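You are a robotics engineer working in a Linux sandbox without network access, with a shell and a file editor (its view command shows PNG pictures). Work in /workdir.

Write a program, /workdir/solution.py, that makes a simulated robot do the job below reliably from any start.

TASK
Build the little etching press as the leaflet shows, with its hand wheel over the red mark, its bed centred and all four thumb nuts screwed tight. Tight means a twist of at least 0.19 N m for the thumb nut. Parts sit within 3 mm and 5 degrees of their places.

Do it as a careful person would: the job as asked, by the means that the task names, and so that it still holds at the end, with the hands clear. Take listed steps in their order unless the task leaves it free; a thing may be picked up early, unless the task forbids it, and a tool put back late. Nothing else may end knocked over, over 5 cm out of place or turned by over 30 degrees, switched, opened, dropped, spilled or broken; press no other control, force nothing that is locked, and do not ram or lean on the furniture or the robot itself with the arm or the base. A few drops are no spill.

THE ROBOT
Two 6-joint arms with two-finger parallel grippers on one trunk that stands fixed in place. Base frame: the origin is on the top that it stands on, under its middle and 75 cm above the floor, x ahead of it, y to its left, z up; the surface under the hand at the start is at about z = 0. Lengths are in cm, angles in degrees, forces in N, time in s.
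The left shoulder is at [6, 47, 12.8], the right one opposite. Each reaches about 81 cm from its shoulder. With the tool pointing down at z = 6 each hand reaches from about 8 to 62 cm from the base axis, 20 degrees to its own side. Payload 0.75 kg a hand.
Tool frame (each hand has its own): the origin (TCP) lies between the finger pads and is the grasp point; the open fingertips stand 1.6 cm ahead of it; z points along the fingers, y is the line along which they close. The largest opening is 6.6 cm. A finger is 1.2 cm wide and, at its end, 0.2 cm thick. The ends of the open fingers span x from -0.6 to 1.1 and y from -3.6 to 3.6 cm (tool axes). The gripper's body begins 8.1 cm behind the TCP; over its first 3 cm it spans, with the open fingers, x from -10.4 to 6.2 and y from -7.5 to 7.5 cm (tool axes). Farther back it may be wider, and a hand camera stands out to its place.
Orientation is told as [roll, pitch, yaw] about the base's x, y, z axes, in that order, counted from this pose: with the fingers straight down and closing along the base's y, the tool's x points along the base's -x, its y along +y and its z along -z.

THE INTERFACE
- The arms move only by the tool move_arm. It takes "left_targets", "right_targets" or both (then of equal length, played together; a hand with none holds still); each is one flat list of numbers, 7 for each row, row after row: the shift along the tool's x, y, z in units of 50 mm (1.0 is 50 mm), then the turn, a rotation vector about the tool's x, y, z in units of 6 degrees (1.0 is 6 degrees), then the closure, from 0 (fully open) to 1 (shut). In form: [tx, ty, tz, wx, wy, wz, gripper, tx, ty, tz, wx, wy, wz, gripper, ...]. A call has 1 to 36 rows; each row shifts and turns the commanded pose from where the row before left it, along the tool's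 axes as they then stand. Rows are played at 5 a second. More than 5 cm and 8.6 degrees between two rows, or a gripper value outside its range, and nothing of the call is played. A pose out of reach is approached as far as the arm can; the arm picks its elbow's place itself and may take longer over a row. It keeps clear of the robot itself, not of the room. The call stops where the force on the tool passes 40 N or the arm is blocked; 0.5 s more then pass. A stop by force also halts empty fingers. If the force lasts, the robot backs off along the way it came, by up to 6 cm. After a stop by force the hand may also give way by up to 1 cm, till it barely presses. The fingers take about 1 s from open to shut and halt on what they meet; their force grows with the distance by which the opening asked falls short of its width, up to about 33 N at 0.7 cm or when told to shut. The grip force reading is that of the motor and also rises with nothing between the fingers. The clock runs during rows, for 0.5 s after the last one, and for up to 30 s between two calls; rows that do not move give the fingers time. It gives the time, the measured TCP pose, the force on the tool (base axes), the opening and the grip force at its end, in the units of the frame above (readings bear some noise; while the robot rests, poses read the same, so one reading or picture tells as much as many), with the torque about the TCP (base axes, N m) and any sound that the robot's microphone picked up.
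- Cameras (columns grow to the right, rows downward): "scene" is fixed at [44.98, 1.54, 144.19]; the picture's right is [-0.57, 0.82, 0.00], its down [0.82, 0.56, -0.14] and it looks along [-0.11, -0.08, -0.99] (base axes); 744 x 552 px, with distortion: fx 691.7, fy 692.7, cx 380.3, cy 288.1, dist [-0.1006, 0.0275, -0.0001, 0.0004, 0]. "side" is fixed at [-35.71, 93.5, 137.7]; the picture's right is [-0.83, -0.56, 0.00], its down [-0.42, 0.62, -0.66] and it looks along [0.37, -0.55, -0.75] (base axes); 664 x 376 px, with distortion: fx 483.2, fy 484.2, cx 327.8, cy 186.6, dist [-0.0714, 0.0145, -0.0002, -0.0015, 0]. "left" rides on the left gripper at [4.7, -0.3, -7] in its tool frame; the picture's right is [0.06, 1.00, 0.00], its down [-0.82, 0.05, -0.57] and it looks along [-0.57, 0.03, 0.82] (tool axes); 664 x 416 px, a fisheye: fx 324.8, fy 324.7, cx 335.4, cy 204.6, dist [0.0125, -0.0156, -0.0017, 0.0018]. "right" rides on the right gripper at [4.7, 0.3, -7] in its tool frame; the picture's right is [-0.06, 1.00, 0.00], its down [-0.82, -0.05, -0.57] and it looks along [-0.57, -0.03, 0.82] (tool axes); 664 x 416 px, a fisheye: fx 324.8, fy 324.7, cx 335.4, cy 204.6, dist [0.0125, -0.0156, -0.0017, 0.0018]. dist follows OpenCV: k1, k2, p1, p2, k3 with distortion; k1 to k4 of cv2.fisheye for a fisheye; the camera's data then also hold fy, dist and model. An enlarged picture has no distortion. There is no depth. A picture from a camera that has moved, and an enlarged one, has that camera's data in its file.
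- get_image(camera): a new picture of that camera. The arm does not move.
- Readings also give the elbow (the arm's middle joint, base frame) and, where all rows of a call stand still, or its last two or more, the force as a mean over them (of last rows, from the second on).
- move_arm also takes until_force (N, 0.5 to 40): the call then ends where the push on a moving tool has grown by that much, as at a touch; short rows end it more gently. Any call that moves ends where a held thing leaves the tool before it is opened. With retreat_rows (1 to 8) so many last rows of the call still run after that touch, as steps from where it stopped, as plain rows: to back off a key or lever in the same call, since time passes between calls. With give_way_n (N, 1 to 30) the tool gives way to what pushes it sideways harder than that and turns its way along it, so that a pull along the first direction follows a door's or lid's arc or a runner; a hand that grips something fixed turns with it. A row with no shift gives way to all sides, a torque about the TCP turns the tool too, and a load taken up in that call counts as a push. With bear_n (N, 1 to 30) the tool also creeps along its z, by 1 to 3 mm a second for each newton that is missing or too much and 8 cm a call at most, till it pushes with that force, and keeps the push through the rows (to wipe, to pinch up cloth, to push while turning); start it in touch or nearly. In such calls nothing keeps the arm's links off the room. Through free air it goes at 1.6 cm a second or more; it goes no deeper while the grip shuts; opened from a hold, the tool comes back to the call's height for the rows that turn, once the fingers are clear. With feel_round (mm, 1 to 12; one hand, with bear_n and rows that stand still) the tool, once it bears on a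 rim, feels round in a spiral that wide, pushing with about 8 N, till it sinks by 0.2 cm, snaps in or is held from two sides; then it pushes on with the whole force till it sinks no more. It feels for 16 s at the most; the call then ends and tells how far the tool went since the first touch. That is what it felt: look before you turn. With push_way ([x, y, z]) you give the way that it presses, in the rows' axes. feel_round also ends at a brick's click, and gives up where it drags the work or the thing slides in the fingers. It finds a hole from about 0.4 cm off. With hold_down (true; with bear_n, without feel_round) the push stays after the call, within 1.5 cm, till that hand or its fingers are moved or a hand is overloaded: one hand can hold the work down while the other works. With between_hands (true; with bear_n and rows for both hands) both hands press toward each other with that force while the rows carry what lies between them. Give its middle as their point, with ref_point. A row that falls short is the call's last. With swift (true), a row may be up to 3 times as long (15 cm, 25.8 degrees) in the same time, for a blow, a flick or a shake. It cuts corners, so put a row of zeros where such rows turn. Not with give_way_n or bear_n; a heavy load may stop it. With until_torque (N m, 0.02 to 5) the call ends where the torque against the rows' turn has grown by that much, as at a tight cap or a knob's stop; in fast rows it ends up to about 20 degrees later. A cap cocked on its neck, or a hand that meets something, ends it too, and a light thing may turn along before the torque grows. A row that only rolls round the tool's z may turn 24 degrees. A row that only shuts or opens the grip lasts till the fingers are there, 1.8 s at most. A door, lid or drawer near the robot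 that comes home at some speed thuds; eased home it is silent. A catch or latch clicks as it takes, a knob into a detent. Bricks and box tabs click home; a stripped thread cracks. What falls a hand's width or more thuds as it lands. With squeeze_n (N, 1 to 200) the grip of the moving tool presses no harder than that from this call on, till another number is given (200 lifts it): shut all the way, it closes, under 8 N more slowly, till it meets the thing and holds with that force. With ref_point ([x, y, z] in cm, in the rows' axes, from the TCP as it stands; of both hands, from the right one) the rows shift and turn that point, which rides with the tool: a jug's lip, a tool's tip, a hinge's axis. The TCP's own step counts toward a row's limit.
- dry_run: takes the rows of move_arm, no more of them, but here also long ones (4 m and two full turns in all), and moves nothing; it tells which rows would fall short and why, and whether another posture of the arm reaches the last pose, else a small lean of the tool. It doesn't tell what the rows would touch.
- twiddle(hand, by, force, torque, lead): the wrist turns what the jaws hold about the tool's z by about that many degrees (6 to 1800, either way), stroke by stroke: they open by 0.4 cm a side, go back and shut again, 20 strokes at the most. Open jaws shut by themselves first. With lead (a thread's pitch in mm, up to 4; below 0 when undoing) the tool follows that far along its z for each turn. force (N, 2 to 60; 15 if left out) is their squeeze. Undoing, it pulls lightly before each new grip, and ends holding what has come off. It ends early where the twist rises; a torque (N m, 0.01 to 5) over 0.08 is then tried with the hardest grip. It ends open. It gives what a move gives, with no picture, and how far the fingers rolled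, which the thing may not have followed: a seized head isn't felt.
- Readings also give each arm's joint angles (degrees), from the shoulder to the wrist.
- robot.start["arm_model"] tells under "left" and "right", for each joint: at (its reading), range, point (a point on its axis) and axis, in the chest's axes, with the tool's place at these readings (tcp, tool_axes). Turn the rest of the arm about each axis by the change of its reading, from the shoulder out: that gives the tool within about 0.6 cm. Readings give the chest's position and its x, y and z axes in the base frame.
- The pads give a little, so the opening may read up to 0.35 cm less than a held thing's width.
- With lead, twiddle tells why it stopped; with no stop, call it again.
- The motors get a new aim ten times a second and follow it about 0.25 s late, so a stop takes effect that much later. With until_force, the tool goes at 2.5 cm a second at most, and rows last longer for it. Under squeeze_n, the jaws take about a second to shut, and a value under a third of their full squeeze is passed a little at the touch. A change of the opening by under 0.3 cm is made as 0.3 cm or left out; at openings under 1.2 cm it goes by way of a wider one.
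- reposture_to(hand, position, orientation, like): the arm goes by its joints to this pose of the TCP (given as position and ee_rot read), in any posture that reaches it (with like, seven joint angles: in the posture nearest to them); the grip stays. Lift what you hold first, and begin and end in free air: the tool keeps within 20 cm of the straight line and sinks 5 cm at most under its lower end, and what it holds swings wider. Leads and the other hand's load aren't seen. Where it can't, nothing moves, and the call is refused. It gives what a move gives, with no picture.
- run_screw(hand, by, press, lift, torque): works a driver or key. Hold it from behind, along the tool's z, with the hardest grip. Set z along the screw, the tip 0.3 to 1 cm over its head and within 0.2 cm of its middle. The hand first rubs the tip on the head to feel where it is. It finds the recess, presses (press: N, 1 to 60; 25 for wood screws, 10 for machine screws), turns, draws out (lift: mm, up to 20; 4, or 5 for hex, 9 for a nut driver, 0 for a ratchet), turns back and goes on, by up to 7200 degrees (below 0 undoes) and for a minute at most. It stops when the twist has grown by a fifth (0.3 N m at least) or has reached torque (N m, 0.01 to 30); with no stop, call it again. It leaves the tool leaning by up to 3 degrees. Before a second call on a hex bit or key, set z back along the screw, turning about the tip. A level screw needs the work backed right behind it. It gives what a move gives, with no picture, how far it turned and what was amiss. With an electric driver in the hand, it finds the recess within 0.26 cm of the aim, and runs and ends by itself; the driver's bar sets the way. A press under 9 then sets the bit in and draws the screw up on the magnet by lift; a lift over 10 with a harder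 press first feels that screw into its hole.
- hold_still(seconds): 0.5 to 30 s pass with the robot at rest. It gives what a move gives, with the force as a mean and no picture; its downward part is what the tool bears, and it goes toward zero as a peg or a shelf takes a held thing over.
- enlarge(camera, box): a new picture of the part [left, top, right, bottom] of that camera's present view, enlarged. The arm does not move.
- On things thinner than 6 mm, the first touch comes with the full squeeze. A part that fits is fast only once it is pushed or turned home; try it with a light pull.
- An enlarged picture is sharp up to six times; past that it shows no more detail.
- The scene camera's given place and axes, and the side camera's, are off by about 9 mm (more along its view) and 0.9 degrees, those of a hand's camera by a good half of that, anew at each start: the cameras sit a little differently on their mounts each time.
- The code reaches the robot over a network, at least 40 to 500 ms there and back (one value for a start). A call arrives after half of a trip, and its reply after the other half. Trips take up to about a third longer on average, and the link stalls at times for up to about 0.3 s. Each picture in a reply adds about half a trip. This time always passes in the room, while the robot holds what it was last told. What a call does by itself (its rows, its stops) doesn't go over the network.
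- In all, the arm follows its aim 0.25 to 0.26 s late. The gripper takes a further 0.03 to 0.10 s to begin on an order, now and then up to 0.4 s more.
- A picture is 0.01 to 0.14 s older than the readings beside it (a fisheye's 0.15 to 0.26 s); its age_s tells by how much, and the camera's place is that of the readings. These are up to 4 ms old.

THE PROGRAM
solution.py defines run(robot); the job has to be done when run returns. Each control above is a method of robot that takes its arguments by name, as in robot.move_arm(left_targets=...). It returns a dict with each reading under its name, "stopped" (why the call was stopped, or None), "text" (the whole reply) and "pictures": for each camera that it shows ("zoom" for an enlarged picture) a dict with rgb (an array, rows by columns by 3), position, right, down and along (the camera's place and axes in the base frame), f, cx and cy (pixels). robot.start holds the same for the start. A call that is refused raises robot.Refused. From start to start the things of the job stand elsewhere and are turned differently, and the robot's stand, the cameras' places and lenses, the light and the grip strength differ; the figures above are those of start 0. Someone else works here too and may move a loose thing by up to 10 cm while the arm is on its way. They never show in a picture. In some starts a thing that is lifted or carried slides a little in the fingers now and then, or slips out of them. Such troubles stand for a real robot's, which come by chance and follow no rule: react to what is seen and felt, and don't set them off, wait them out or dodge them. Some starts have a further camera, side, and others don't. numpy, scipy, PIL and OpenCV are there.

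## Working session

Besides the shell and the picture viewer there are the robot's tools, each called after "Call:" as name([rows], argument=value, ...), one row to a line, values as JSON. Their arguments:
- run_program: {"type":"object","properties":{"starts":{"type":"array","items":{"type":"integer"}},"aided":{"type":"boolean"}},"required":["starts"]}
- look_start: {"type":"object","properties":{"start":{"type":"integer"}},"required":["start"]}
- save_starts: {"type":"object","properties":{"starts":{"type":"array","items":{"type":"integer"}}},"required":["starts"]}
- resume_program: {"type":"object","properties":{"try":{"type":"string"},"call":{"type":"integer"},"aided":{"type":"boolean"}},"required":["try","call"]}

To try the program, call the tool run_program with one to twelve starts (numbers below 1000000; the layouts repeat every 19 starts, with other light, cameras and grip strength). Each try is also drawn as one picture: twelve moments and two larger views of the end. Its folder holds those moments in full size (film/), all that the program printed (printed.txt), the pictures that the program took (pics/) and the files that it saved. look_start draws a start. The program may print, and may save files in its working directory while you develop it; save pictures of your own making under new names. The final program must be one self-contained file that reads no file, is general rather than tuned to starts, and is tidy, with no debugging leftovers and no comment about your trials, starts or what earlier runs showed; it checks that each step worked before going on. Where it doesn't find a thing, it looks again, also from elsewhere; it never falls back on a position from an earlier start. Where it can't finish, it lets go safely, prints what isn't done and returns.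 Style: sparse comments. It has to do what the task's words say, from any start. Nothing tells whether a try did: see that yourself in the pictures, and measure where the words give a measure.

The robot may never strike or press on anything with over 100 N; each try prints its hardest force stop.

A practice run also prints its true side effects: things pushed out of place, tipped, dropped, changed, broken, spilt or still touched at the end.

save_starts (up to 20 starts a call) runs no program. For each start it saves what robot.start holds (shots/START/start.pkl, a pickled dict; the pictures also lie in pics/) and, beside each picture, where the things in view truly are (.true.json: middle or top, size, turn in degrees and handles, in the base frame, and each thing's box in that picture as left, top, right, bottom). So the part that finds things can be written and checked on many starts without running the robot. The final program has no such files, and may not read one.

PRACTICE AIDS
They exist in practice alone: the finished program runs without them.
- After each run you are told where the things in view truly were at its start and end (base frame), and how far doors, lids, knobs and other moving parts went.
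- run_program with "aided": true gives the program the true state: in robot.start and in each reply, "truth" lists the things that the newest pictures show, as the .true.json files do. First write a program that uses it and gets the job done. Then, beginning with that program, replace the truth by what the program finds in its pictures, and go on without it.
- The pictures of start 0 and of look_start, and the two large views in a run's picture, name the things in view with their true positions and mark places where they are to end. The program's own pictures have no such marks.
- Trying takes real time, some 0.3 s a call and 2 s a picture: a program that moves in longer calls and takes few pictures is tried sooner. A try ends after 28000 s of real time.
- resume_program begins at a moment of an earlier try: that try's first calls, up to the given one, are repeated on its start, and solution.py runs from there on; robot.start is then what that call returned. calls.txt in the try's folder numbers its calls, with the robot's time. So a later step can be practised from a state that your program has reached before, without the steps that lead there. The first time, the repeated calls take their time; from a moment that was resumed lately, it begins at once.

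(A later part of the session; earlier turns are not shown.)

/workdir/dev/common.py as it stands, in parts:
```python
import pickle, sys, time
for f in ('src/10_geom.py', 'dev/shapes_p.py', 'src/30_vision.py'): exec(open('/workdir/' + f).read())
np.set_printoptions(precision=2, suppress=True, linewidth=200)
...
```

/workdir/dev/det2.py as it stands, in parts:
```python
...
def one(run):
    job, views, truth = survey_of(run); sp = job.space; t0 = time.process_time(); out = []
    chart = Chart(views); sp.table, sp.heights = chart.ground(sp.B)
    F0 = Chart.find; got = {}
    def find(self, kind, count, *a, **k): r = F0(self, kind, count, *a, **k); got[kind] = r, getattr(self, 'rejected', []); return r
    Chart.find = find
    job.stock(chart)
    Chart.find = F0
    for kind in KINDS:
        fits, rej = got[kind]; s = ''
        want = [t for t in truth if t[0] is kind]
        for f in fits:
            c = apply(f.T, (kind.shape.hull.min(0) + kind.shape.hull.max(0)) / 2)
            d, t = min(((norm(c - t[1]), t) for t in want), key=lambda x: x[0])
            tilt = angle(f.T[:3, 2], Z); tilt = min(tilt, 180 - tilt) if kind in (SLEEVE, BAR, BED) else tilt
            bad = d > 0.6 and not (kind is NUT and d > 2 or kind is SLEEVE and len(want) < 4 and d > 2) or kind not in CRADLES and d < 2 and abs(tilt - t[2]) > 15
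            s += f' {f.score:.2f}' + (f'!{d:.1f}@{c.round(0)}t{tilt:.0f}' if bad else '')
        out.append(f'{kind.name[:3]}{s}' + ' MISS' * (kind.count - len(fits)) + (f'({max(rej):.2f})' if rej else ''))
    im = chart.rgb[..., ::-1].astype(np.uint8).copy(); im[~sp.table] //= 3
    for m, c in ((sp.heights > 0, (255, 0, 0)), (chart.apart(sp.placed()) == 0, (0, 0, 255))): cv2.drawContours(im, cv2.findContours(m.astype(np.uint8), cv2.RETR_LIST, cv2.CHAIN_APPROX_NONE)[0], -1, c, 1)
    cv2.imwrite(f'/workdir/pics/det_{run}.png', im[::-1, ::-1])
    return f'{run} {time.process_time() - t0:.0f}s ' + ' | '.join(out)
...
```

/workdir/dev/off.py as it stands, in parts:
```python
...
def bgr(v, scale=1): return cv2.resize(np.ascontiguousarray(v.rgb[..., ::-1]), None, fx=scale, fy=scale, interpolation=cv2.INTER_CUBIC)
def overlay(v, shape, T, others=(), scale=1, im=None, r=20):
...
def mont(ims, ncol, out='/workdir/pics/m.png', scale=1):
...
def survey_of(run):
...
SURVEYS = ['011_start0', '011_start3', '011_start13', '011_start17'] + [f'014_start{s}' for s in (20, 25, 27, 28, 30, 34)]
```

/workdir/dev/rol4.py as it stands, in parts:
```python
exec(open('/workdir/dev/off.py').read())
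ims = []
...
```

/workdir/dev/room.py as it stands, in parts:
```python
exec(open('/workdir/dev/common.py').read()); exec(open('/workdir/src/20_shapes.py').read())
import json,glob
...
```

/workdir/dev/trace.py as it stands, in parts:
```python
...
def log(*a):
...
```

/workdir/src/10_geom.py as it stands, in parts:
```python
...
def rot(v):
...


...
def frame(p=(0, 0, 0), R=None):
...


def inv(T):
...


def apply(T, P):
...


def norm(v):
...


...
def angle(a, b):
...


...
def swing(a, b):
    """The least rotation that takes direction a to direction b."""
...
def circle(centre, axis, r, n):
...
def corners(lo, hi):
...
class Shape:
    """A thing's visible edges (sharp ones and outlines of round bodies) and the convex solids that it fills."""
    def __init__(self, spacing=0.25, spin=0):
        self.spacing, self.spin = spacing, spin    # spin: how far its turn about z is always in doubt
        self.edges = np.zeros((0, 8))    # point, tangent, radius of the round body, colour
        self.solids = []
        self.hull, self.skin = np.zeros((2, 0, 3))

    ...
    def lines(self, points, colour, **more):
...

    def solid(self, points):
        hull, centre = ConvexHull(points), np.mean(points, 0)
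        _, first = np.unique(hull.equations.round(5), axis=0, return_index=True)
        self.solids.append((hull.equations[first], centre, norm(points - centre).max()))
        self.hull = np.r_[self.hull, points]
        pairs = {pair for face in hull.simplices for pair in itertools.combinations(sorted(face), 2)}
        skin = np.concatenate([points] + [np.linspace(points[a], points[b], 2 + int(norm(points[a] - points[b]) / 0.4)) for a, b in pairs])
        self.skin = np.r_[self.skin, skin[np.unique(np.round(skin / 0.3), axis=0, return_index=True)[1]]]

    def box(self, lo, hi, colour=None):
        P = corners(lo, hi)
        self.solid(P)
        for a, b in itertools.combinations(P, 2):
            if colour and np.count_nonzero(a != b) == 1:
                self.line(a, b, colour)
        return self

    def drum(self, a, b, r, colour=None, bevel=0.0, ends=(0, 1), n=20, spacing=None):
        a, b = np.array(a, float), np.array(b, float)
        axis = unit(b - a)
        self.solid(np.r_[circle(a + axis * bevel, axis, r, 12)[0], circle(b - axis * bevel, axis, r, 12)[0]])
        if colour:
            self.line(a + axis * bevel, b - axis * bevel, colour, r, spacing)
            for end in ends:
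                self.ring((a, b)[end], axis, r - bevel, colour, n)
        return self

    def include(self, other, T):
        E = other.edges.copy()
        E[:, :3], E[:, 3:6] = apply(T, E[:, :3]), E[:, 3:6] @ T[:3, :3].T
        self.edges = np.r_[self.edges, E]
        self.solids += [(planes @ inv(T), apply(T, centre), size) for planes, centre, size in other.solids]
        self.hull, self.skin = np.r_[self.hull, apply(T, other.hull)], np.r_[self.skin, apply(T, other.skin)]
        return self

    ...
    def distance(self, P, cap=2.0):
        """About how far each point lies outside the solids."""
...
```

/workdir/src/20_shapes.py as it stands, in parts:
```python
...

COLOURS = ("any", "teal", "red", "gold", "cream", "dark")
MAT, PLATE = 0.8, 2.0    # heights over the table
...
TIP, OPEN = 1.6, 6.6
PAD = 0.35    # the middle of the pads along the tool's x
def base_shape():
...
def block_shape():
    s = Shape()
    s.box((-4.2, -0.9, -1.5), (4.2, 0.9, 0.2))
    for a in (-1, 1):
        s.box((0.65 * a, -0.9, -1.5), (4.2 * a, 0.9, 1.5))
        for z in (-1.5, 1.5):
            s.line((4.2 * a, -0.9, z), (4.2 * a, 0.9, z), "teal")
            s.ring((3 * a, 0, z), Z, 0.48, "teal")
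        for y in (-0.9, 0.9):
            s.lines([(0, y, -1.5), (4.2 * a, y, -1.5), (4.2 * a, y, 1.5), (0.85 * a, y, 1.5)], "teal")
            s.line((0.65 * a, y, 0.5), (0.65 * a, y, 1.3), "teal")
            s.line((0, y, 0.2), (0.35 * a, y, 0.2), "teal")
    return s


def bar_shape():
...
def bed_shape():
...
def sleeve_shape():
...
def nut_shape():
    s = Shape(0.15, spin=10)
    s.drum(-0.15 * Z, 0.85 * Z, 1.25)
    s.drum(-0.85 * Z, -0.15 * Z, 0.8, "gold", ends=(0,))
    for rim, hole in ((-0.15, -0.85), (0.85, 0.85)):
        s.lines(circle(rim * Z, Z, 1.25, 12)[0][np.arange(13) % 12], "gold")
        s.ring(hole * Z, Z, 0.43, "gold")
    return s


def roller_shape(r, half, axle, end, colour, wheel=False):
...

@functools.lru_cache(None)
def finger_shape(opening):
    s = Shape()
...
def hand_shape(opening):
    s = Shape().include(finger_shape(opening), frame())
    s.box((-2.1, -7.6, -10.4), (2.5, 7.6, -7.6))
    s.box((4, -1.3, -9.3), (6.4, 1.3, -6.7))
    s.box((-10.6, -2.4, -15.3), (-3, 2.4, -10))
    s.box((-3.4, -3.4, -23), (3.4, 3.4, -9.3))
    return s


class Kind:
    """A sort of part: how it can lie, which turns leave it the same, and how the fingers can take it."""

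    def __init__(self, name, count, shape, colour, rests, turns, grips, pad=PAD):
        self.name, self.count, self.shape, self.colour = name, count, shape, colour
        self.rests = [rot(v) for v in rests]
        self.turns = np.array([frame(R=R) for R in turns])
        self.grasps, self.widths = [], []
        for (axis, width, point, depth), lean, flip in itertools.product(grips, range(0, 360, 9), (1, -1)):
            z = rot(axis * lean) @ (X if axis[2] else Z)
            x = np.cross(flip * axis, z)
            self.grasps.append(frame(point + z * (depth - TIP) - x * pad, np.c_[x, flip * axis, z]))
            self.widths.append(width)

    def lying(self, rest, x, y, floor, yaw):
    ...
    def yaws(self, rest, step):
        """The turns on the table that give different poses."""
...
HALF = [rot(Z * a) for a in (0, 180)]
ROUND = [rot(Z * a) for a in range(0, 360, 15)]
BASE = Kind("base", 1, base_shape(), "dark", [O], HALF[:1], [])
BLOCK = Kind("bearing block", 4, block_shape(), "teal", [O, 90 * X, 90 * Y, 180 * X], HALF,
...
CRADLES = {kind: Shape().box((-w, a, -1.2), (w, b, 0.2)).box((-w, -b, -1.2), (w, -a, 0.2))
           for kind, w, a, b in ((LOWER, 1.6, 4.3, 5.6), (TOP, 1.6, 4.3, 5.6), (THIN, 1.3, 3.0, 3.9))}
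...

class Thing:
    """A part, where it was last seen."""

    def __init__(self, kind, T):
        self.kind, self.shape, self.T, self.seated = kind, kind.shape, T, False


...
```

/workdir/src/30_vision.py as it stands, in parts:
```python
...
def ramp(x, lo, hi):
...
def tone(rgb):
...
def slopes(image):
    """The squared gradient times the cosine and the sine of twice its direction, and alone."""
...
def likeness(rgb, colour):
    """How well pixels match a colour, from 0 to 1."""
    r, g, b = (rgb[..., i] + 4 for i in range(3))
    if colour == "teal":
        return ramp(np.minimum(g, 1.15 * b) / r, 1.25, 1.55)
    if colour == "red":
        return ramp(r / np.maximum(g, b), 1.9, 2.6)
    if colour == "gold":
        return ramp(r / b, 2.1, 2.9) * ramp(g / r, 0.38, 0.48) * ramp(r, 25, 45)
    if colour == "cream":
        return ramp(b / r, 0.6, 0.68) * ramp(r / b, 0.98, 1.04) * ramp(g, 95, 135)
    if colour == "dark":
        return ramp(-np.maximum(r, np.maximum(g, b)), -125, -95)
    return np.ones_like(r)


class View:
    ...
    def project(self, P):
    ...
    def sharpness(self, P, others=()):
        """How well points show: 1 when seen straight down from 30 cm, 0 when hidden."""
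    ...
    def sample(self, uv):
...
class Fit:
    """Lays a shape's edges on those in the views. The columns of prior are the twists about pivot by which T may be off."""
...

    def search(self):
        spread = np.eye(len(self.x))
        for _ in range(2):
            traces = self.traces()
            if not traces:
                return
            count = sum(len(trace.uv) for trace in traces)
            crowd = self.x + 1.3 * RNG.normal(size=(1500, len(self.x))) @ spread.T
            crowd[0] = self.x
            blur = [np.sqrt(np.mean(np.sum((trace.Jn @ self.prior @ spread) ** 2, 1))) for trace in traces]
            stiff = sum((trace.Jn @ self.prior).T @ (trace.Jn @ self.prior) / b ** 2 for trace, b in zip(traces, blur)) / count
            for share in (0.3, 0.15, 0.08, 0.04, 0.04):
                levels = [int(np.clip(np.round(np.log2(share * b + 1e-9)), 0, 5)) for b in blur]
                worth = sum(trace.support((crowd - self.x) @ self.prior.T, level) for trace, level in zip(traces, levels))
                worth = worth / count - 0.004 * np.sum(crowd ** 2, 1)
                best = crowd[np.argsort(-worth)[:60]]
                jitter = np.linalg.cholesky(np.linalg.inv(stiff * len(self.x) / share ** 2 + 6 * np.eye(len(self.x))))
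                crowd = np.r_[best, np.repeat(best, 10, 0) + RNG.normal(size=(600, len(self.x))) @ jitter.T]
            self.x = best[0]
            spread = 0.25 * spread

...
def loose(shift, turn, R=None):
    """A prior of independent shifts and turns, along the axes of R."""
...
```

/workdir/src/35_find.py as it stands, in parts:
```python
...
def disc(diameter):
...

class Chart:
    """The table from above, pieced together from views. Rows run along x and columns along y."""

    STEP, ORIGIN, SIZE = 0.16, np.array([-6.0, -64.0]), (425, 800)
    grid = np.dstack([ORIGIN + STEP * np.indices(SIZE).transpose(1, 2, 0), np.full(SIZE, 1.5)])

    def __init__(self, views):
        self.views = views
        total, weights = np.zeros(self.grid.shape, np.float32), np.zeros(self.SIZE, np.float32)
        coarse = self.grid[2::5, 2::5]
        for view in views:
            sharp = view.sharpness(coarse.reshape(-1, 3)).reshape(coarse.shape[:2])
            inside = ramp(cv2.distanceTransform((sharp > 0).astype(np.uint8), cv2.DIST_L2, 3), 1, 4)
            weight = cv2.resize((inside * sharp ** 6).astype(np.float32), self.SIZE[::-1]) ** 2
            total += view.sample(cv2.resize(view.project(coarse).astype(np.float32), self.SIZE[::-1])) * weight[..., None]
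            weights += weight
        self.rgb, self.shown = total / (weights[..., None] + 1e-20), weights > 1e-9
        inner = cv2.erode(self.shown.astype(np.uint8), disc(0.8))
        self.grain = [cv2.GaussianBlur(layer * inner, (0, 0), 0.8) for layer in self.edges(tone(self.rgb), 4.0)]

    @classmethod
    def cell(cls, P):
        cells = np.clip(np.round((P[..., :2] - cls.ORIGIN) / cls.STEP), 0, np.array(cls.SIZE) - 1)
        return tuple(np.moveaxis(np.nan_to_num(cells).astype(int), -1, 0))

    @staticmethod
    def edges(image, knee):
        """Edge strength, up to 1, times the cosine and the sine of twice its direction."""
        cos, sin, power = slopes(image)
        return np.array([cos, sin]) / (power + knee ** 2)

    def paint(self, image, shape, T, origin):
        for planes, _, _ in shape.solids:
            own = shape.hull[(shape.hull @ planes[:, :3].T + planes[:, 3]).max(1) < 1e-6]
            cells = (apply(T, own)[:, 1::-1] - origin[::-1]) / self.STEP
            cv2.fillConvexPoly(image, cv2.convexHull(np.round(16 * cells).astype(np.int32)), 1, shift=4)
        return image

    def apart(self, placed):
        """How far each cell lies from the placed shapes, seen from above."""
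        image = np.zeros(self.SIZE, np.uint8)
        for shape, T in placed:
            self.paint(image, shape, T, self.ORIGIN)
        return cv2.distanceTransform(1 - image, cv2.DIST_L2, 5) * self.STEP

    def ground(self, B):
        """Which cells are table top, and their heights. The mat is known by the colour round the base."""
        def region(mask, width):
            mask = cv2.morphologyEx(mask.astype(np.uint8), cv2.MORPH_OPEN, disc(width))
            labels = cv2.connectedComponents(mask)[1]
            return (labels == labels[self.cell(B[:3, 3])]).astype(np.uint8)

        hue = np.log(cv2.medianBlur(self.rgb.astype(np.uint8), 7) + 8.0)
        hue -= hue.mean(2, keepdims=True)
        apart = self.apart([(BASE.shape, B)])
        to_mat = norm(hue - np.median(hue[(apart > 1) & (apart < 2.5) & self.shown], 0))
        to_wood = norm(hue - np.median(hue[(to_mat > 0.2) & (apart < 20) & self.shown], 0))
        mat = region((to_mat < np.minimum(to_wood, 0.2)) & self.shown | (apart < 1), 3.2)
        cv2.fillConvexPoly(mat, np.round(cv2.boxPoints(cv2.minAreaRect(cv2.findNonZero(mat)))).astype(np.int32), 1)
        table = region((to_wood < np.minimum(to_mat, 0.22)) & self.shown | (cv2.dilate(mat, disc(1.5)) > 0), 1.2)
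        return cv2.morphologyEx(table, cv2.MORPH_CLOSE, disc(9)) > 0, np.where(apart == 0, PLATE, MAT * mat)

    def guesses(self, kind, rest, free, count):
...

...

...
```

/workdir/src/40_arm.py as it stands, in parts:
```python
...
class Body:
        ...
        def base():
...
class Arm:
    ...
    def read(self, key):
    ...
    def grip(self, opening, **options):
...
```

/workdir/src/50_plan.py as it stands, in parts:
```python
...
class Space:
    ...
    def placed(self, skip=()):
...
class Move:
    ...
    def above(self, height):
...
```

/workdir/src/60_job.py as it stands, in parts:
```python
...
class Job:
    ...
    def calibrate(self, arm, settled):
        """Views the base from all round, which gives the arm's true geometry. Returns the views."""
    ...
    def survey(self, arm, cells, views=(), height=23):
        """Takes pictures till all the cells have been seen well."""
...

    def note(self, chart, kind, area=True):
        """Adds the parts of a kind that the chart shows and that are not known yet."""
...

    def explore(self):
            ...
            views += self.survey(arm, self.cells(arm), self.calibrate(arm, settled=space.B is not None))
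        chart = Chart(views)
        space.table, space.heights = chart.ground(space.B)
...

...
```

View /workdir/pics/m.png

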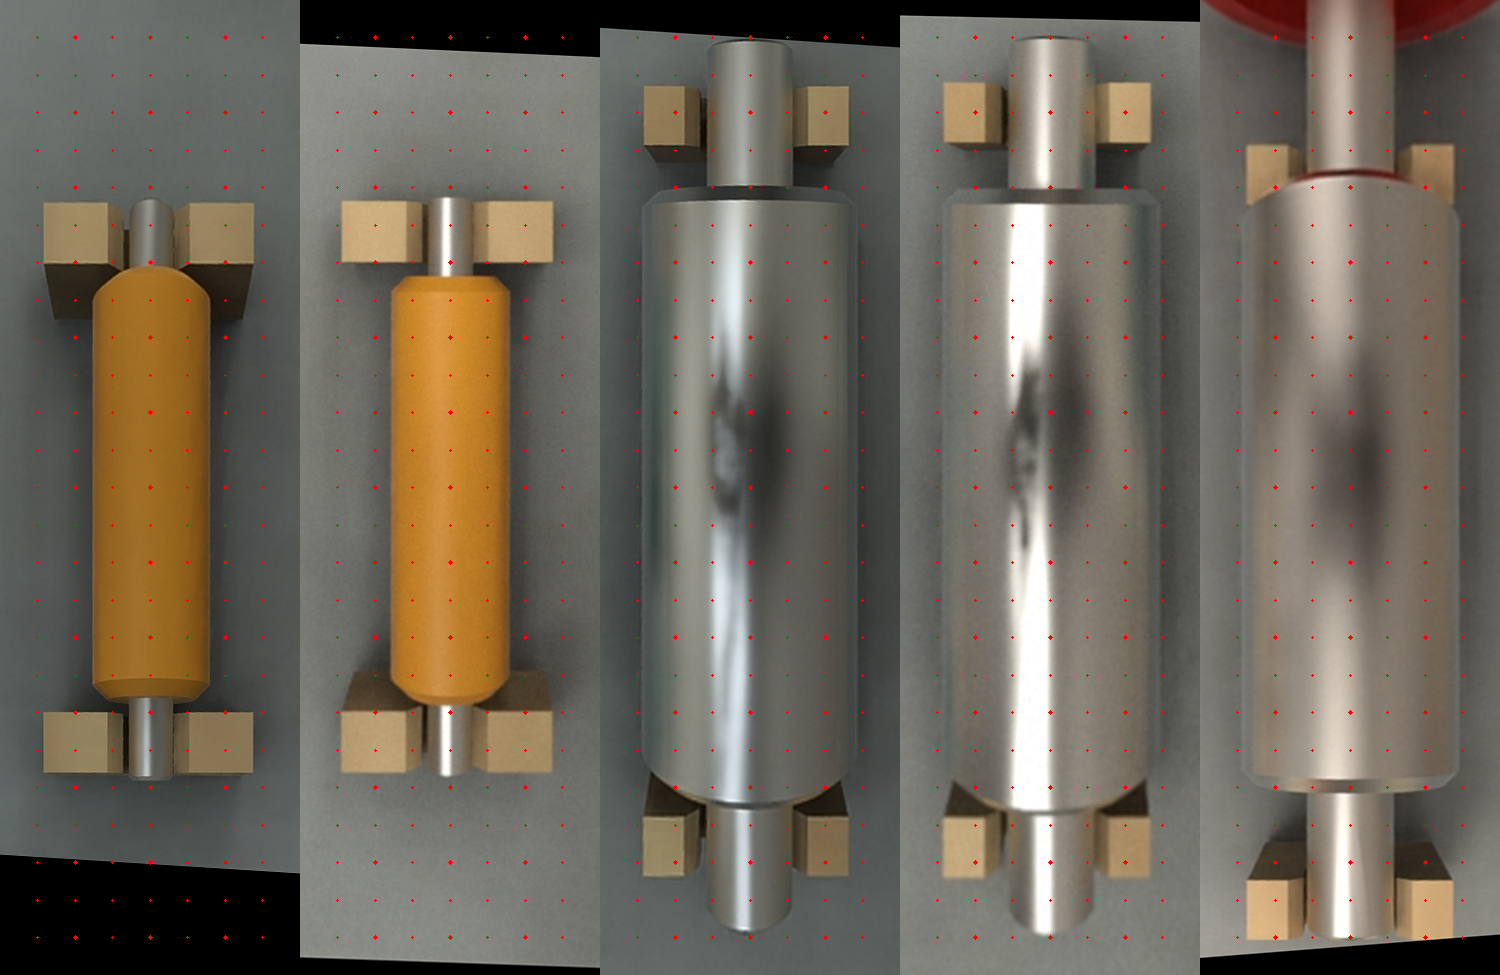

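```bash
cd /workdir && python3 - <<'EOF'
p='src/10_geom.py'; s=open(p).read()
s=s.replace('''        self.solids = []
''','''        self.solids, self.bodies = [], []    # planes with bounding balls; corners with colours
''')
s=s.replace('''    def solid(self, points):
''','''    def solid(self, points, colour=None):
''')
s=s.replace('''        self.hull = np.r_[self.hull, points]
''','''        self.bodies.append((points, colour))
        self.hull = np.r_[self.hull, points]
''')
s=s.replace('''    def box(self, lo, hi, colour=None):
        P = corners(lo, hi)
        self.solid(P)
''','''    def box(self, lo, hi, colour=None):
        P = corners(lo, hi)
        self.solid(P, colour)
''')
s=s.replace("circle(b - axis * bevel, axis, r, 12)[0]])","circle(b - axis * bevel, axis, r, 12)[0]], colour)")
s=s.replace('''        self.hull, self.skin = np.r_[self.hull, apply(T, other.hull)]''','''        self.bodies += [(apply(T, points), colour) for points, colour in other.bodies]
        self.hull, self.skin = np.r_[self.hull, apply(T, other.hull)]''')
s=s.replace("def include(self, other, T):","def include(self, other, T=np.eye(4)):")
open(p,'w').write(s)

p='src/20_shapes.py'; s=open(p).read()
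s=s.replace('COLOURS = ("any", "teal", "red", "gold", "cream", "dark")','COLOURS = ("steel", "teal", "red", "gold", "cream", "dark", "wood")')
s=s.replace('"any"','"steel"')
s=s.replace("    s.box((-4.2, -0.9, -1.5), (4.2, 0.9, 0.2))\n","    s.solid(corners((-4.2, -0.9, -1.5), (4.2, 0.9, 0.2)), \"teal\")\n")
s=s.replace("        s.box((0.65 * a, -0.9, -1.5), (4.2 * a, 0.9, 1.5))\n","        s.solid(corners((0.65 * a, -0.9, -1.5), (4.2 * a, 0.9, 1.5)), \"teal\")\n")
s=s.replace('''    s.drum(-0.15 * Z, 0.85 * Z, 1.25)
''','''    s.solid(np.r_[circle(-0.15 * Z, Z, 1.25, 12)[0], circle(0.85 * Z, Z, 1.25, 12)[0]], "gold")
''')
s=s.replace('''@functools.lru_cache(None)
def finger_shape''','''def cradle_shape(gap, y, height):
    s = Shape(0.14)
    for a, b in itertools.product((-1, 1), repeat=2):
        y0, y1 = (y - 0.4) * b, (y + 0.4) * b
        s.solid(corners((gap * a, y0, -height), (1.4 * a, y1, 0.3)), "wood")
        s.lines([((gap + 0.2) * a, y0, 0.3), (1.4 * a, y0, 0.3), (1.4 * a, y1, 0.3), ((gap + 0.2) * a, y1, 0.3)], "wood")
    return s


@functools.lru_cache(None)
def finger_shape''')
s=s.replace("Shape().include(finger_shape(opening), frame())","Shape().include(finger_shape(opening))")
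s=s.replace('''    def __init__(self, name, count, shape, colour, rests, turns, grips, pad=PAD):
        self.name, self.count, self.shape, self.colour = name, count, shape, colour
''','''    def __init__(self, name, count, shape, rests, turns, grips=(), cradle=None):
        self.name, self.count, self.shape, self.cradle = name, count, shape, cradle
        self.cradled = cradle and Kind(name, count, Shape().include(shape).include(cradle), [O], turns)
''')
s=s.replace("- x * pad,","- x * PAD,")
a=s.index('BASE = Kind('); b=s.index('class Thing')
s=s[:a]+'''BASE = Kind("base", 1, base_shape(), [O], HALF[:1])
MARK = Kind("red mark", 1, Shape().box((-2, -0.5, 0), (2, 0.5, 0.1), "red"), [O], HALF)
BLOCK = Kind("bearing block", 4, block_shape(), [O, 90 * X, 90 * Y, 180 * X], HALF,
             [(Y, 1.8, O, 0.8), (Z, 3.0, 1.75 * X, 0.6), (Z, 3.0, -1.75 * X, 0.6)])
BAR = Kind("bridge bar", 2, bar_shape(), [O, 90 * X, 90 * Y], HALF + [R @ rot(180 * X) for R in HALF],
           [(Y, 1.8, O, 0.38), (Y, 1.8, 1.6 * X, 0.38), (Y, 1.8, -1.6 * X, 0.38), (Z, 1.0, O, 0.6)])
BED = Kind("bed", 1, bed_shape(), [O], HALF, [(Y, 5.8, O, 0.3)])
SLEEVE = Kind("sleeve", 4, sleeve_shape(), [O, 90 * Y], ROUND + [R @ rot(180 * Y) for R in ROUND], [(Y, 1.55, O, 0.55)])
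NUT = Kind("thumb nut", 4, nut_shape(), [O, 90 * Y, 180 * Y], ROUND, [(Y, 2.4, 0.3 * Z, 0.8)])
LOWER = Kind("lower roller", 1, roller_shape(1.5, 4, 0.6, 6, "steel"), [O], HALF, [(X, 3.0, O, 0.7)], cradle_shape(0.65, 5, 1.8))
THIN = Kind("thin roller", 2, roller_shape(0.79, 2.85, 0.3, 3.87, "gold"), [O], HALF, [(X, 1.6, O, 0.55)], cradle_shape(0.35, 3.4, 1.2))
TOP = Kind("top roller", 1, roller_shape(1.5, 4, 0.6, 6, "steel", True), [-6 * X], HALF[:1], [(X, 3.0, -Y, 0.8)], cradle_shape(0.65, 5, 3.1))
KINDS = (TOP, BED, BLOCK, BAR, THIN, NUT, LOWER, SLEEVE)


'''+s[b:]
s=s.replace('''    def __init__(self, kind, T):
        self.kind, self.shape, self.T, self.seated = kind, kind.shape, T, False
''','''    def __init__(self, kind, T, cradled=False):
        self.kind, self.shape, self.T, self.cradled, self.seated = kind, kind.shape, T, cradled, False
''')
open(p,'w').write(s)

p='src/30_vision.py'; s=open(p).read()
s=s.replace('''        return ramp(r / b, 2.1, 2.9) * ramp(g / r, 0.38, 0.48) * ramp(r, 25, 45)
''','''        return ramp(r / b + 0.8 * ramp(g, 215, 255), 2.1, 2.9) * ramp(g / r, 0.38, 0.48) * ramp(r, 25, 45)
    if colour == "wood":
        return ramp(r / b, 1.2, 1.4) * ramp(b / r, 0.36, 0.46) * ramp(g / r, 0.6, 0.68)
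''')
open(p,'w').write(s)

p='src/35_find.py'; s=open(p).read()
a=s.index('class Chart:')
s=s[:a]+'''class Chart:
    """The table from above, pieced together from views. Rows run along x and columns along y."""

    STEP, ORIGIN, SIZE = 0.16, np.array([-6.0, -64.0]), (425, 800)
    grid = np.dstack([ORIGIN + STEP * np.indices(SIZE).transpose(1, 2, 0), np.zeros(SIZE)])

    def __init__(self, views):
        self.views, self.layers = views, {}
        self.rgb, self.shown, _ = self.layer(1.5)

    def layer(self, z):
        """The picture of the plane at height z, which cells it shows, and its edges."""
        if z not in self.layers:
            total, weights = np.zeros(self.grid.shape, np.float32), np.zeros(self.SIZE, np.float32)
            coarse = self.grid[2::5, 2::5] + z * Z
            for view in self.views:
                sharp = view.sharpness(coarse.reshape(-1, 3)).reshape(coarse.shape[:2])
                inside = ramp(cv2.distanceTransform((sharp > 0).astype(np.uint8), cv2.DIST_L2, 3), 1, 4)
                weight = cv2.resize((inside * sharp ** 6).astype(np.float32), self.SIZE[::-1]) ** 2
                total += view.sample(cv2.resize(view.project(coarse).astype(np.float32), self.SIZE[::-1])) * weight[..., None]
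                weights += weight
            rgb, shown = total / (weights[..., None] + 1e-20), weights > 1e-9
            inner = cv2.erode(shown.astype(np.uint8), disc(0.8))
            self.layers[z] = rgb, shown, [cv2.GaussianBlur(part * inner, (0, 0), 0.8) for part in self.edges(tone(rgb), 4.0)]
        return self.layers[z]

    @classmethod
    def cell(cls, P):
        cells = np.clip(np.round((P[..., :2] - cls.ORIGIN) / cls.STEP), 0, np.array(cls.SIZE) - 1)
        return tuple(np.moveaxis(np.nan_to_num(cells).astype(int), -1, 0))

    @staticmethod
    def edges(image, knee):
        """Edge strength, up to 1, times the cosine and the sine of twice its direction."""
        cos, sin, power = slopes(image)
        return np.array([cos, sin]) / (power + knee ** 2)

    def paint(self, image, shape, T, origin, colour=None):
        for points, own in shape.bodies:
            if colour in (None, own):
                cells = (apply(T, points)[:, 1::-1] - origin[::-1]) / self.STEP
                cv2.fillConvexPoly(image, cv2.convexHull(np.round(16 * cells).astype(np.int32)), 1, shift=4)
        return image

    def apart(self, placed):
        """How far each cell lies from the placed shapes, seen from above."""
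        image = np.zeros(self.SIZE, np.uint8)
        for shape, T in placed:
            self.paint(image, shape, T, self.ORIGIN)
        return cv2.distanceTransform(1 - image, cv2.DIST_L2, 5) * self.STEP

    def ground(self, B):
        """Which cells are table top, and which are mat. The mat is known by the colour round the base."""
        def region(mask, width):
            mask = cv2.morphologyEx(mask.astype(np.uint8), cv2.MORPH_OPEN, disc(width))
            labels = cv2.connectedComponents(mask)[1]
            return (labels == labels[self.cell(B[:3, 3])]).astype(np.uint8)

        hue = np.log(cv2.medianBlur(self.layer(MAT)[0].astype(np.uint8), 7) + 8.0)
        hue -= hue.mean(2, keepdims=True)
        apart = self.apart([(BASE.shape, B)])
        to_mat = norm(hue - np.median(hue[(apart > 1) & (apart < 2.5) & self.shown], 0))
        to_wood = norm(hue - np.median(hue[(to_mat > 0.2) & (apart < 20) & self.shown], 0))
        seen = region((to_mat < np.minimum(to_wood, 0.2)) & self.shown | (apart < 1), 1.6) > 0
        mat = np.ones(self.SIZE, bool)
        for along in np.moveaxis(apply(inv(B), self.grid)[..., :2], -1, 0):
            counts, borders = np.histogram(along[seen], np.arange(-80, 80, 2 * self.STEP))
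            wide = np.flatnonzero(counts > 0.4 * counts.max())
            mat &= (along > borders[wide[0]]) & (along < borders[wide[-1] + 1])
        table = region((to_wood < np.minimum(to_mat, 0.22)) & self.shown | (cv2.dilate(np.uint8(mat | seen), disc(1.5)) > 0), 1.2)
        return cv2.morphologyEx(table, cv2.MORPH_CLOSE, disc(9)) > 0, mat

    def guesses(self, kind, rest, free, count):
        """Where the outline and the colours of a kind fit best: x, y and yaw."""
        hull = kind.shape.hull @ rest.T
        n = int(norm(hull[:, :2]).max() / self.STEP) + 4
        rgb, _, grain = self.layer(1.5 * np.clip(np.round((MAT - hull[:, 2].min()) / 1.5), 1, 3))
        colours = {colour: np.float32(hue(rgb, colour) * free) for _, colour in kind.shape.bodies}
        j, i, w, h = cv2.boundingRect(min((np.uint8(cv2.blur(match, (5, 5)) > 0.5) for match in colours.values()), key=np.sum))
        window = np.s_[max(i - 2 * n, 0):i + h + 2 * n, max(j - 2 * n, 0):j + w + 2 * n]
        best, turned = np.zeros((2, *free[window].shape))
        for yaw in kind.yaws(rest, 15 if n < 15 else 7.5):
            patches = {colour: self.paint(np.zeros((2 * n + 1,) * 2, np.float32), kind.shape, frame(R=rot(Z * yaw) @ rest),
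                                          np.full(2, -n * self.STEP), colour) for colour in colours}
            pattern = self.edges(cv2.GaussianBlur(np.max(list(patches.values()), 0), (0, 0), 0.8), 0.25)
            score = 0.1 + sum(cv2.filter2D(a[window], -1, b) for a, b in zip(grain, pattern / np.hypot(*pattern).sum()))
            for colour, patch in patches.items():
                share = cv2.filter2D(colours[colour][window], -1, patch / patch.sum())
                score *= ramp(share, 0.05, 0.45) if colour == "steel" else share ** 2
            turned[score > best], best = yaw, np.maximum(best, score * free[window])
        found = []
        for _ in range(count):
            i, j = np.unravel_index(best.argmax(), best.shape)
            if best[i, j] > 0.04:
                found.append((*self.grid[window][i, j, :2], turned[i, j]))
            cv2.circle(best, (int(j), int(i)), max(9, n // 2), 0, -1)
        return found

    def find(self, kind, count, area, heights, known, hints=()):
        """Fits of up to count things of a kind in the area, apart from the known shapes; the best first."""
        free = area & self.shown & (self.apart(known) > 0.3)
        starts, fits, found = list(hints), [], []
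        for rest in kind.rests:
            for (x, y, yaw), more in itertools.product(self.guesses(kind, rest, free, 2 * count + 1), kind.yaws(rest, 180)):
                starts.append(kind.lying(rest, x, y, heights[self.cell(np.array([x, y]))], yaw + more))
        for T in starts:
            worth = [view.sharpness(apply(T, kind.shape.hull), known).mean() for view in self.views]
            views = [self.views[i] for i in np.argsort(worth)[:-4:-1] if worth[i] > 0.4 * max(worth)]
            fit = Fit(views, kind.shape, T, loose((0.4, 0.4, 0.3), (4, 4, 5)), others=known)
            if fit.score > 0.25:
                fits.append(self.rested(kind, fit, heights))
        self.rejected = []
        for fit in sorted(fits, key=lambda fit: -fit.score):
            core = apply(fit.T, 0.7 * kind.shape.skin)
            if all(shape.distance(apply(inv(T), core)).min() > 0 for shape, T in known + [(kind.shape, other.T) for other in found]):
                if fit.score > 0.33 and len(found) < count:
                    found.append(fit)
                else:
                    self.rejected.append(fit.score)
        return found

    def rested(self, kind, fit, heights):
        """The fit of a thing that lies flat, if the pictures allow it."""
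        up = fit.T[2, :3]
        level = np.sign(up) * (np.abs(up) == np.abs(up).max())
        if kind in (SLEEVE, NUT) and abs(up[2]) < 0.7:
            level = up * [1, 1, 0]
        if kind.cradle:
            level = kind.rests[0][2]
        R = swing(fit.T[:3, :3] @ level, Z) @ fit.T[:3, :3]
        T = frame((*fit.T[:2, 3], heights[self.cell(fit.T[:3, 3])] - (kind.shape.hull @ R[2]).min()), R)
        eye = fit.views[0].T[:3, 3]
        T[:3, 3] = eye + (fit.T[:3, 3] - eye) * (T[2, 3] - eye[2]) / (fit.T[2, 3] - eye[2])
        flat = Fit(fit.views, kind.shape, T, loose((0.1, 0.1, 0.04), (0.2, 0.2, 2)), others=fit.others)
        return flat if flat.score > fit.score - 0.04 and abs(T[2, 3] - fit.T[2, 3]) < 0.7 else fit
'''
s=s.replace('''class Chart:''','''def hue(rgb, colour):
    """Like likeness, but bare steel is whatever has none of the other colours."""
    if colour == "steel":
        return 1 - np.max([likeness(rgb, other) for other in ("wood", "teal", "red", "gold")], 0)
    return likeness(rgb, colour)


class Chart:''')
open(p,'w').write(s)

p='src/60_job.py'; s=open(p).read()
a=s.index('    def note('); b=s.index('    def search(')
s=s[:a]+'''    def note(self, chart, kind):
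        """Adds the parts of a kind that the chart shows and that are not known yet."""
        space = self.space
        for form in filter(None, (kind.cradled, kind)):
            missing = kind.count - sum(thing.kind is kind for thing in space.things)
            area = space.table & (chart.grid[..., 0] > -1)
            known = space.placed() + space.cradles * (form is kind)
            for fit in chart.find(form, missing, area, space.heights, known) if missing else ():
                space.things.append(Thing(kind, fit.T, form is not kind))
                space.cradles += [(kind.cradle, fit.T)] * (form is not kind)
                reach = apply(fit.T, kind.shape.hull)
                space.far, space.outer = max(space.far, reach[:, 0].max() + 2), max(space.outer, np.abs(reach[:, 1]).max() + 4.5)

    def explore(self):
        views = []
        for arm in self.arms:
            arm.grip(OPEN)
        for arm in self.arms[::-1]:
            views += self.survey(arm, self.cells(arm), self.calibrate(arm, settled=self.space.B is not None))
        self.stock(Chart(views))

    def stock(self, chart):
        space = self.space
        space.table, mat = chart.ground(space.B)
        space.heights = np.where(chart.apart([(BASE.shape, space.B)]) == 0, PLATE, MAT * mat)
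        for kind in KINDS:
            self.note(chart, kind)

'''+s[b:]
open(p,'w').write(s)

p='dev/det2.py'; s=open(p).read()
s=s.replace("chart = Chart(views); sp.table, sp.heights = chart.ground(sp.B)","chart = Chart(views)")
s=s.replace("got[kind] = r, getattr(self, 'rejected', []); return r","got[kind.name] = got.get(kind.name, ([], []))[0] + r, getattr(self, 'rejected', []); return r")
s=s.replace("fits, rej = got[kind]","fits, rej = got[kind.name]").replace("kind not in CRADLES","not kind.cradle")
s=s.replace("chart.apart(sp.placed()) == 0","chart.apart(sp.placed() + sp.cradles) == 0")
open(p,'w').write(s)
EOF
time python3 dev/det2.py
```

```text
011_start0 24s top 0.56 | bed 0.61(0.31) | bea 0.51 0.48 0.48 0.37!0.2@[25. 21.  2.]t180 | bri 0.52 0.51(0.31) | thi 0.61 0.60 | thu 0.72 0.60 0.56 0.53 | low 0.42 | sle 0.58 0.55 0.50 0.33!45.8@[24. 34.  2.]t90(0.29)
011_start3 22s top 0.55 | bed 0.75(0.27) | bea 0.54 0.53!0.2@[46. 30.  2.]t180 0.53 0.52 | bri 0.73 0.73(0.60) | thi 0.72 0.67 | thu 0.62 0.61 0.60 0.60 | low 0.45 | sle 0.66 0.55 0.50 0.47!0.7@[ 21. -33.   1.]t85(0.36)
011_start13 24s top 0.56 | bed 0.61 | bea 0.70 0.58 0.57 0.41 | bri 0.72 0.68(0.39) | thi 0.61 0.60 | thu 0.71 0.62 0.54 0.44 | low 0.61 | sle 0.65 0.63 0.51 MISS(0.30)
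011_start17 24s top 0.41 | bed 0.76(0.26) | bea 0.65 0.64 0.60 0.60 | bri 0.86 0.69(0.38) | thi 0.72 0.69 | thu 0.65 0.65 0.62 0.53 | low 0.65(0.27) | sle 0.57 0.45!0.9@[ 50. -29.   1.]t2 0.35!17.6@[ 41. -15.   2.]t90 MISS(0.30)
014_start20 22s top 0.43 | bed 0.66 | bea 0.63 0.59 0.54!0.5@[20. 19.  2.]t174 0.54 | bri 0.72 0.59(0.42) | thi 0.58 0.56 | thu 0.62 0.53 0.50 0.48 | low 0.49 | sle 0.66 0.64!0.7@[ 18. -42.   0.]t1 0.55 0.52(0.34)
014_start25 21s top 0.52 | bed 0.62(0.33) | bea 0.57 0.54 0.50 0.49 | bri 0.69 0.68(0.43) | thi 0.73 0.70 | thu 0.73 0.67 0.62 0.57 | low 0.50 | sle 0.58 0.57 0.55 0.54(0.36)
014_start27 22s top 0.45 | bed 0.73 | bea 0.71!3.8@[46. 19.  5.]t88 0.69 0.69 0.54(0.47) | bri 0.81 0.75(0.70) | thi 0.77 0.77 | thu 0.58 0.56 0.54 0.51 | low 0.52 | sle 0.60 0.59 0.57 0.50!0.7@[ 19. -16.   0.]t1(0.30)
014_start28 22s top 0.48 | bed 0.51 | bea 0.52 0.48!0.8@[28. 12.  2.]t170 0.42 0.39 | bri 0.65 0.47(0.37) | thi 0.53!0.7@[37. 32.  3.]t1 0.38 | thu 0.59 0.50 0.42 MISS | low 0.49 | sle 0.62!0.7@[ 18. -42.   1.]t2 0.60 0.52 0.42(0.35)
014_start30 23s top 0.46 | bed 0.67 | bea 0.72 0.65 0.62 0.41 | bri 0.76 0.70!3.8@[29. 36.  4.]t89(0.69) | thi 0.73 0.70 | thu 0.73 0.66 0.61 0.58 | low 0.52 | sle 0.75 0.65 0.57 0.53!23.5@[25. 26.  2.]t85(0.50)
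014_start34 23s top 0.57 | bed 0.62 | bea 0.68!3.5@[44. 15.  5.]t93 0.65 0.62 0.39(0.32) | bri 0.73 0.68(0.40) | thi 0.75 0.73 | thu 0.71 0.65 0.59 0.53 | low 0.63 | sle 0.65 0.58 0.53!0.2@[ 13. -35.   1.]t90 0.48(0.28)
real	1m56.732s
user	3m50.559s
sys	0m0.501s
```

```bash
cd /workdir && cat > dev/det3.py <<'EOF'
exec(open('/workdir/dev/off.py').read())
# usage: run kind x y ... : show the best fits near a place
ims = []; a = sys.argv[1:]
K = dict(block=BLOCK, bar=BAR, sleeve=SLEEVE, nut=NUT, thin=THIN.cradled)
for run, name, x, y in zip(a[::4], a[1::4], a[2::4], a[3::4]):
    run = [r for r in SURVEYS if r.endswith('start' + run)][0]; kind = K[name]; P = np.array([float(x), float(y), 1])
    job, views, truth = survey_of(run); sp = job.space; chart = Chart(views)
    sp.table, mat = chart.ground(sp.B); sp.heights = MAT * mat
    t = min((t for t in truth if t[0].name == kind.name), key=lambda t: norm(t[1] - P))
    if norm((t[1] - P)[:2]) < 5: P = t[1]
    fits = []; R0 = Chart.rested
    def rested(self, *a): f = R0(self, *a); fits.append(f); return f
    Chart.rested = rested
    chart.find(kind, 2, norm(chart.grid - P * [1, 1, 0]) < 4, sp.heights, sp.placed()); Chart.rested = R0
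    fits.sort(key=lambda f: -f.score); keep = []
    for f in fits:
        if all(norm(f.T[:3, 3] - g.T[:3, 3]) > .4 or abs(f.T[2, 2] - g.T[2, 2]) > .5 for g in keep): keep.append(f)
    print(run, name, 'truth', t[1], t[2], *[f'| {f.score:.2f} n{f.count} v{len(f.views)} {f.T[:3, 3]} t{angle(f.T[:3, 2], Z):.0f}' for f in keep[:3]])
    sc = 2 if kind in (BLOCK, BAR) else 5
    for f in (keep + keep)[:2]:
        for v in (f.views * 3)[:3]:
            ims.append(cv2.getRectSubPix(overlay(v, kind.shape, f.T, scale=sc, r=16), (230, 230), tuple(map(float, v.project(P) * sc))))
    if not keep: ims += [cv2.getRectSubPix(bgr(v, sc), (230, 230), tuple(map(float, v.project(P) * sc))) for v in sorted(views, key=lambda v: -v.sharpness(P[None])[0])[:6]]
mont(ims, 6)
EOF
python3 dev/det3.py 27 block 46 19 30 bar 29 36 3 block 46 30 17 sleeve 19 -44 17 sleeve 50 -29 28 nut 9 -23 2>&1 | cut -c1-260; grep -o '"spacer sleeve", "centre": [^}]*"tilt": [0-9]*' -h shots/13/pics/*.true.json shots/17/pics/*.true.json shots/0/pics/*.true.json| sort -u | cut -c17-
```

```text
014_start27 block truth [45.93 16.12  2.3 ] 0 | 0.71 n99 v1 [46.03 18.85  4.99] t88 | 0.68 n473 v3 [45.91 16.07  2.28] t0 | 0.63 n474 v3 [45.91 16.07  2.28] t180
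014_start30 bar truth [29.99 35.99  0.5 ] 0 | 0.81 n109 v1 [28.84 35.45  4.1 ] t89 | 0.76 n321 v2 [30.31 36.13  0.54] t0 | 0.70 n183 v1 [29.32 35.52  4.26] t89
011_start3 block truth [45.98 29.71  2.3 ] 0 | 0.53 n505 v3 [46.14 29.71  2.3 ] t180 | 0.53 n501 v3 [46.15 29.71  2.3 ] t0 | 0.41 n460 v3 [45.37 28.    4.64] t86
011_start17 sleeve truth [ 18.85 -43.79   0.7 ] 0 | 0.60 n270 v3 [ 18.91 -43.71   0.42] t90 | 0.57 n248 v3 [ 18.91 -43.72   0.69] t0 | 0.28 n165 v2 [ 15.33 -46.34   0.8 ] t90
011_start17 sleeve truth [ 50.82 -29.32   0.7 ] 90 | 0.47 n249 v3 [ 50.21 -28.64   1.96] t91 | 0.46 n249 v3 [ 50.26 -28.51   1.37] t1 | 0.37 n249 v3 [ 50.3  -28.95   0.8 ] t90
014_start28 nut truth [ 46.86 -17.36   1.7 ] 0
 "centre": [13.5, -37.0, 0.7], "size": [1.6, 1.6, 1.4], "yaw": -175.0, "tilt": 0
 "centre": [13.8, -22.4, 0.7], "size": [1.6, 1.6, 1.4], "yaw": 166.0, "tilt": 0
 "centre": [17.8, -45.2, 0.7], "size": [1.6, 1.6, 1.4], "yaw": -72.0, "tilt": 0
 "centre": [18.6, -39.9, 0.7], "size": [1.6, 1.6, 1.4], "yaw": -1.0, "tilt": 0
 "centre": [18.7, -23.3, 0.7], "size": [1.6, 1.6, 1.4], "yaw": -77.0, "tilt": 0
 "centre": [19.1, -11.5, 0.7], "size": [1.6, 1.6, 1.4], "yaw": 97.0, "tilt": 0
 "centre": [19.2, -43.9, 0.7], "size": [1.6, 1.6, 1.4], "yaw": 65.0, "tilt": 0
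 "centre": [19.5, -52.6, 0.7], "size": [1.6, 1.6, 1.4], "yaw": 31.0, "tilt": 0
 "centre": [20.1, -38.4, 0.7], "size": [1.6, 1.6, 1.4], "yaw": -94.0, "tilt": 90
 "centre": [23.4, -32.2, 1.5], "size": [1.6, 1.6, 1.4], "yaw": 138.0, "tilt": 0
 "centre": [35.4, -45.4, 0.7], "size": [1.6, 1.6, 1.4], "yaw": 2.0, "tilt": 0
 "centre": [51.2, -29.5, 0.7], "size": [1.6, 1.6, 1.4], "yaw": 92.0, "tilt": 90
```

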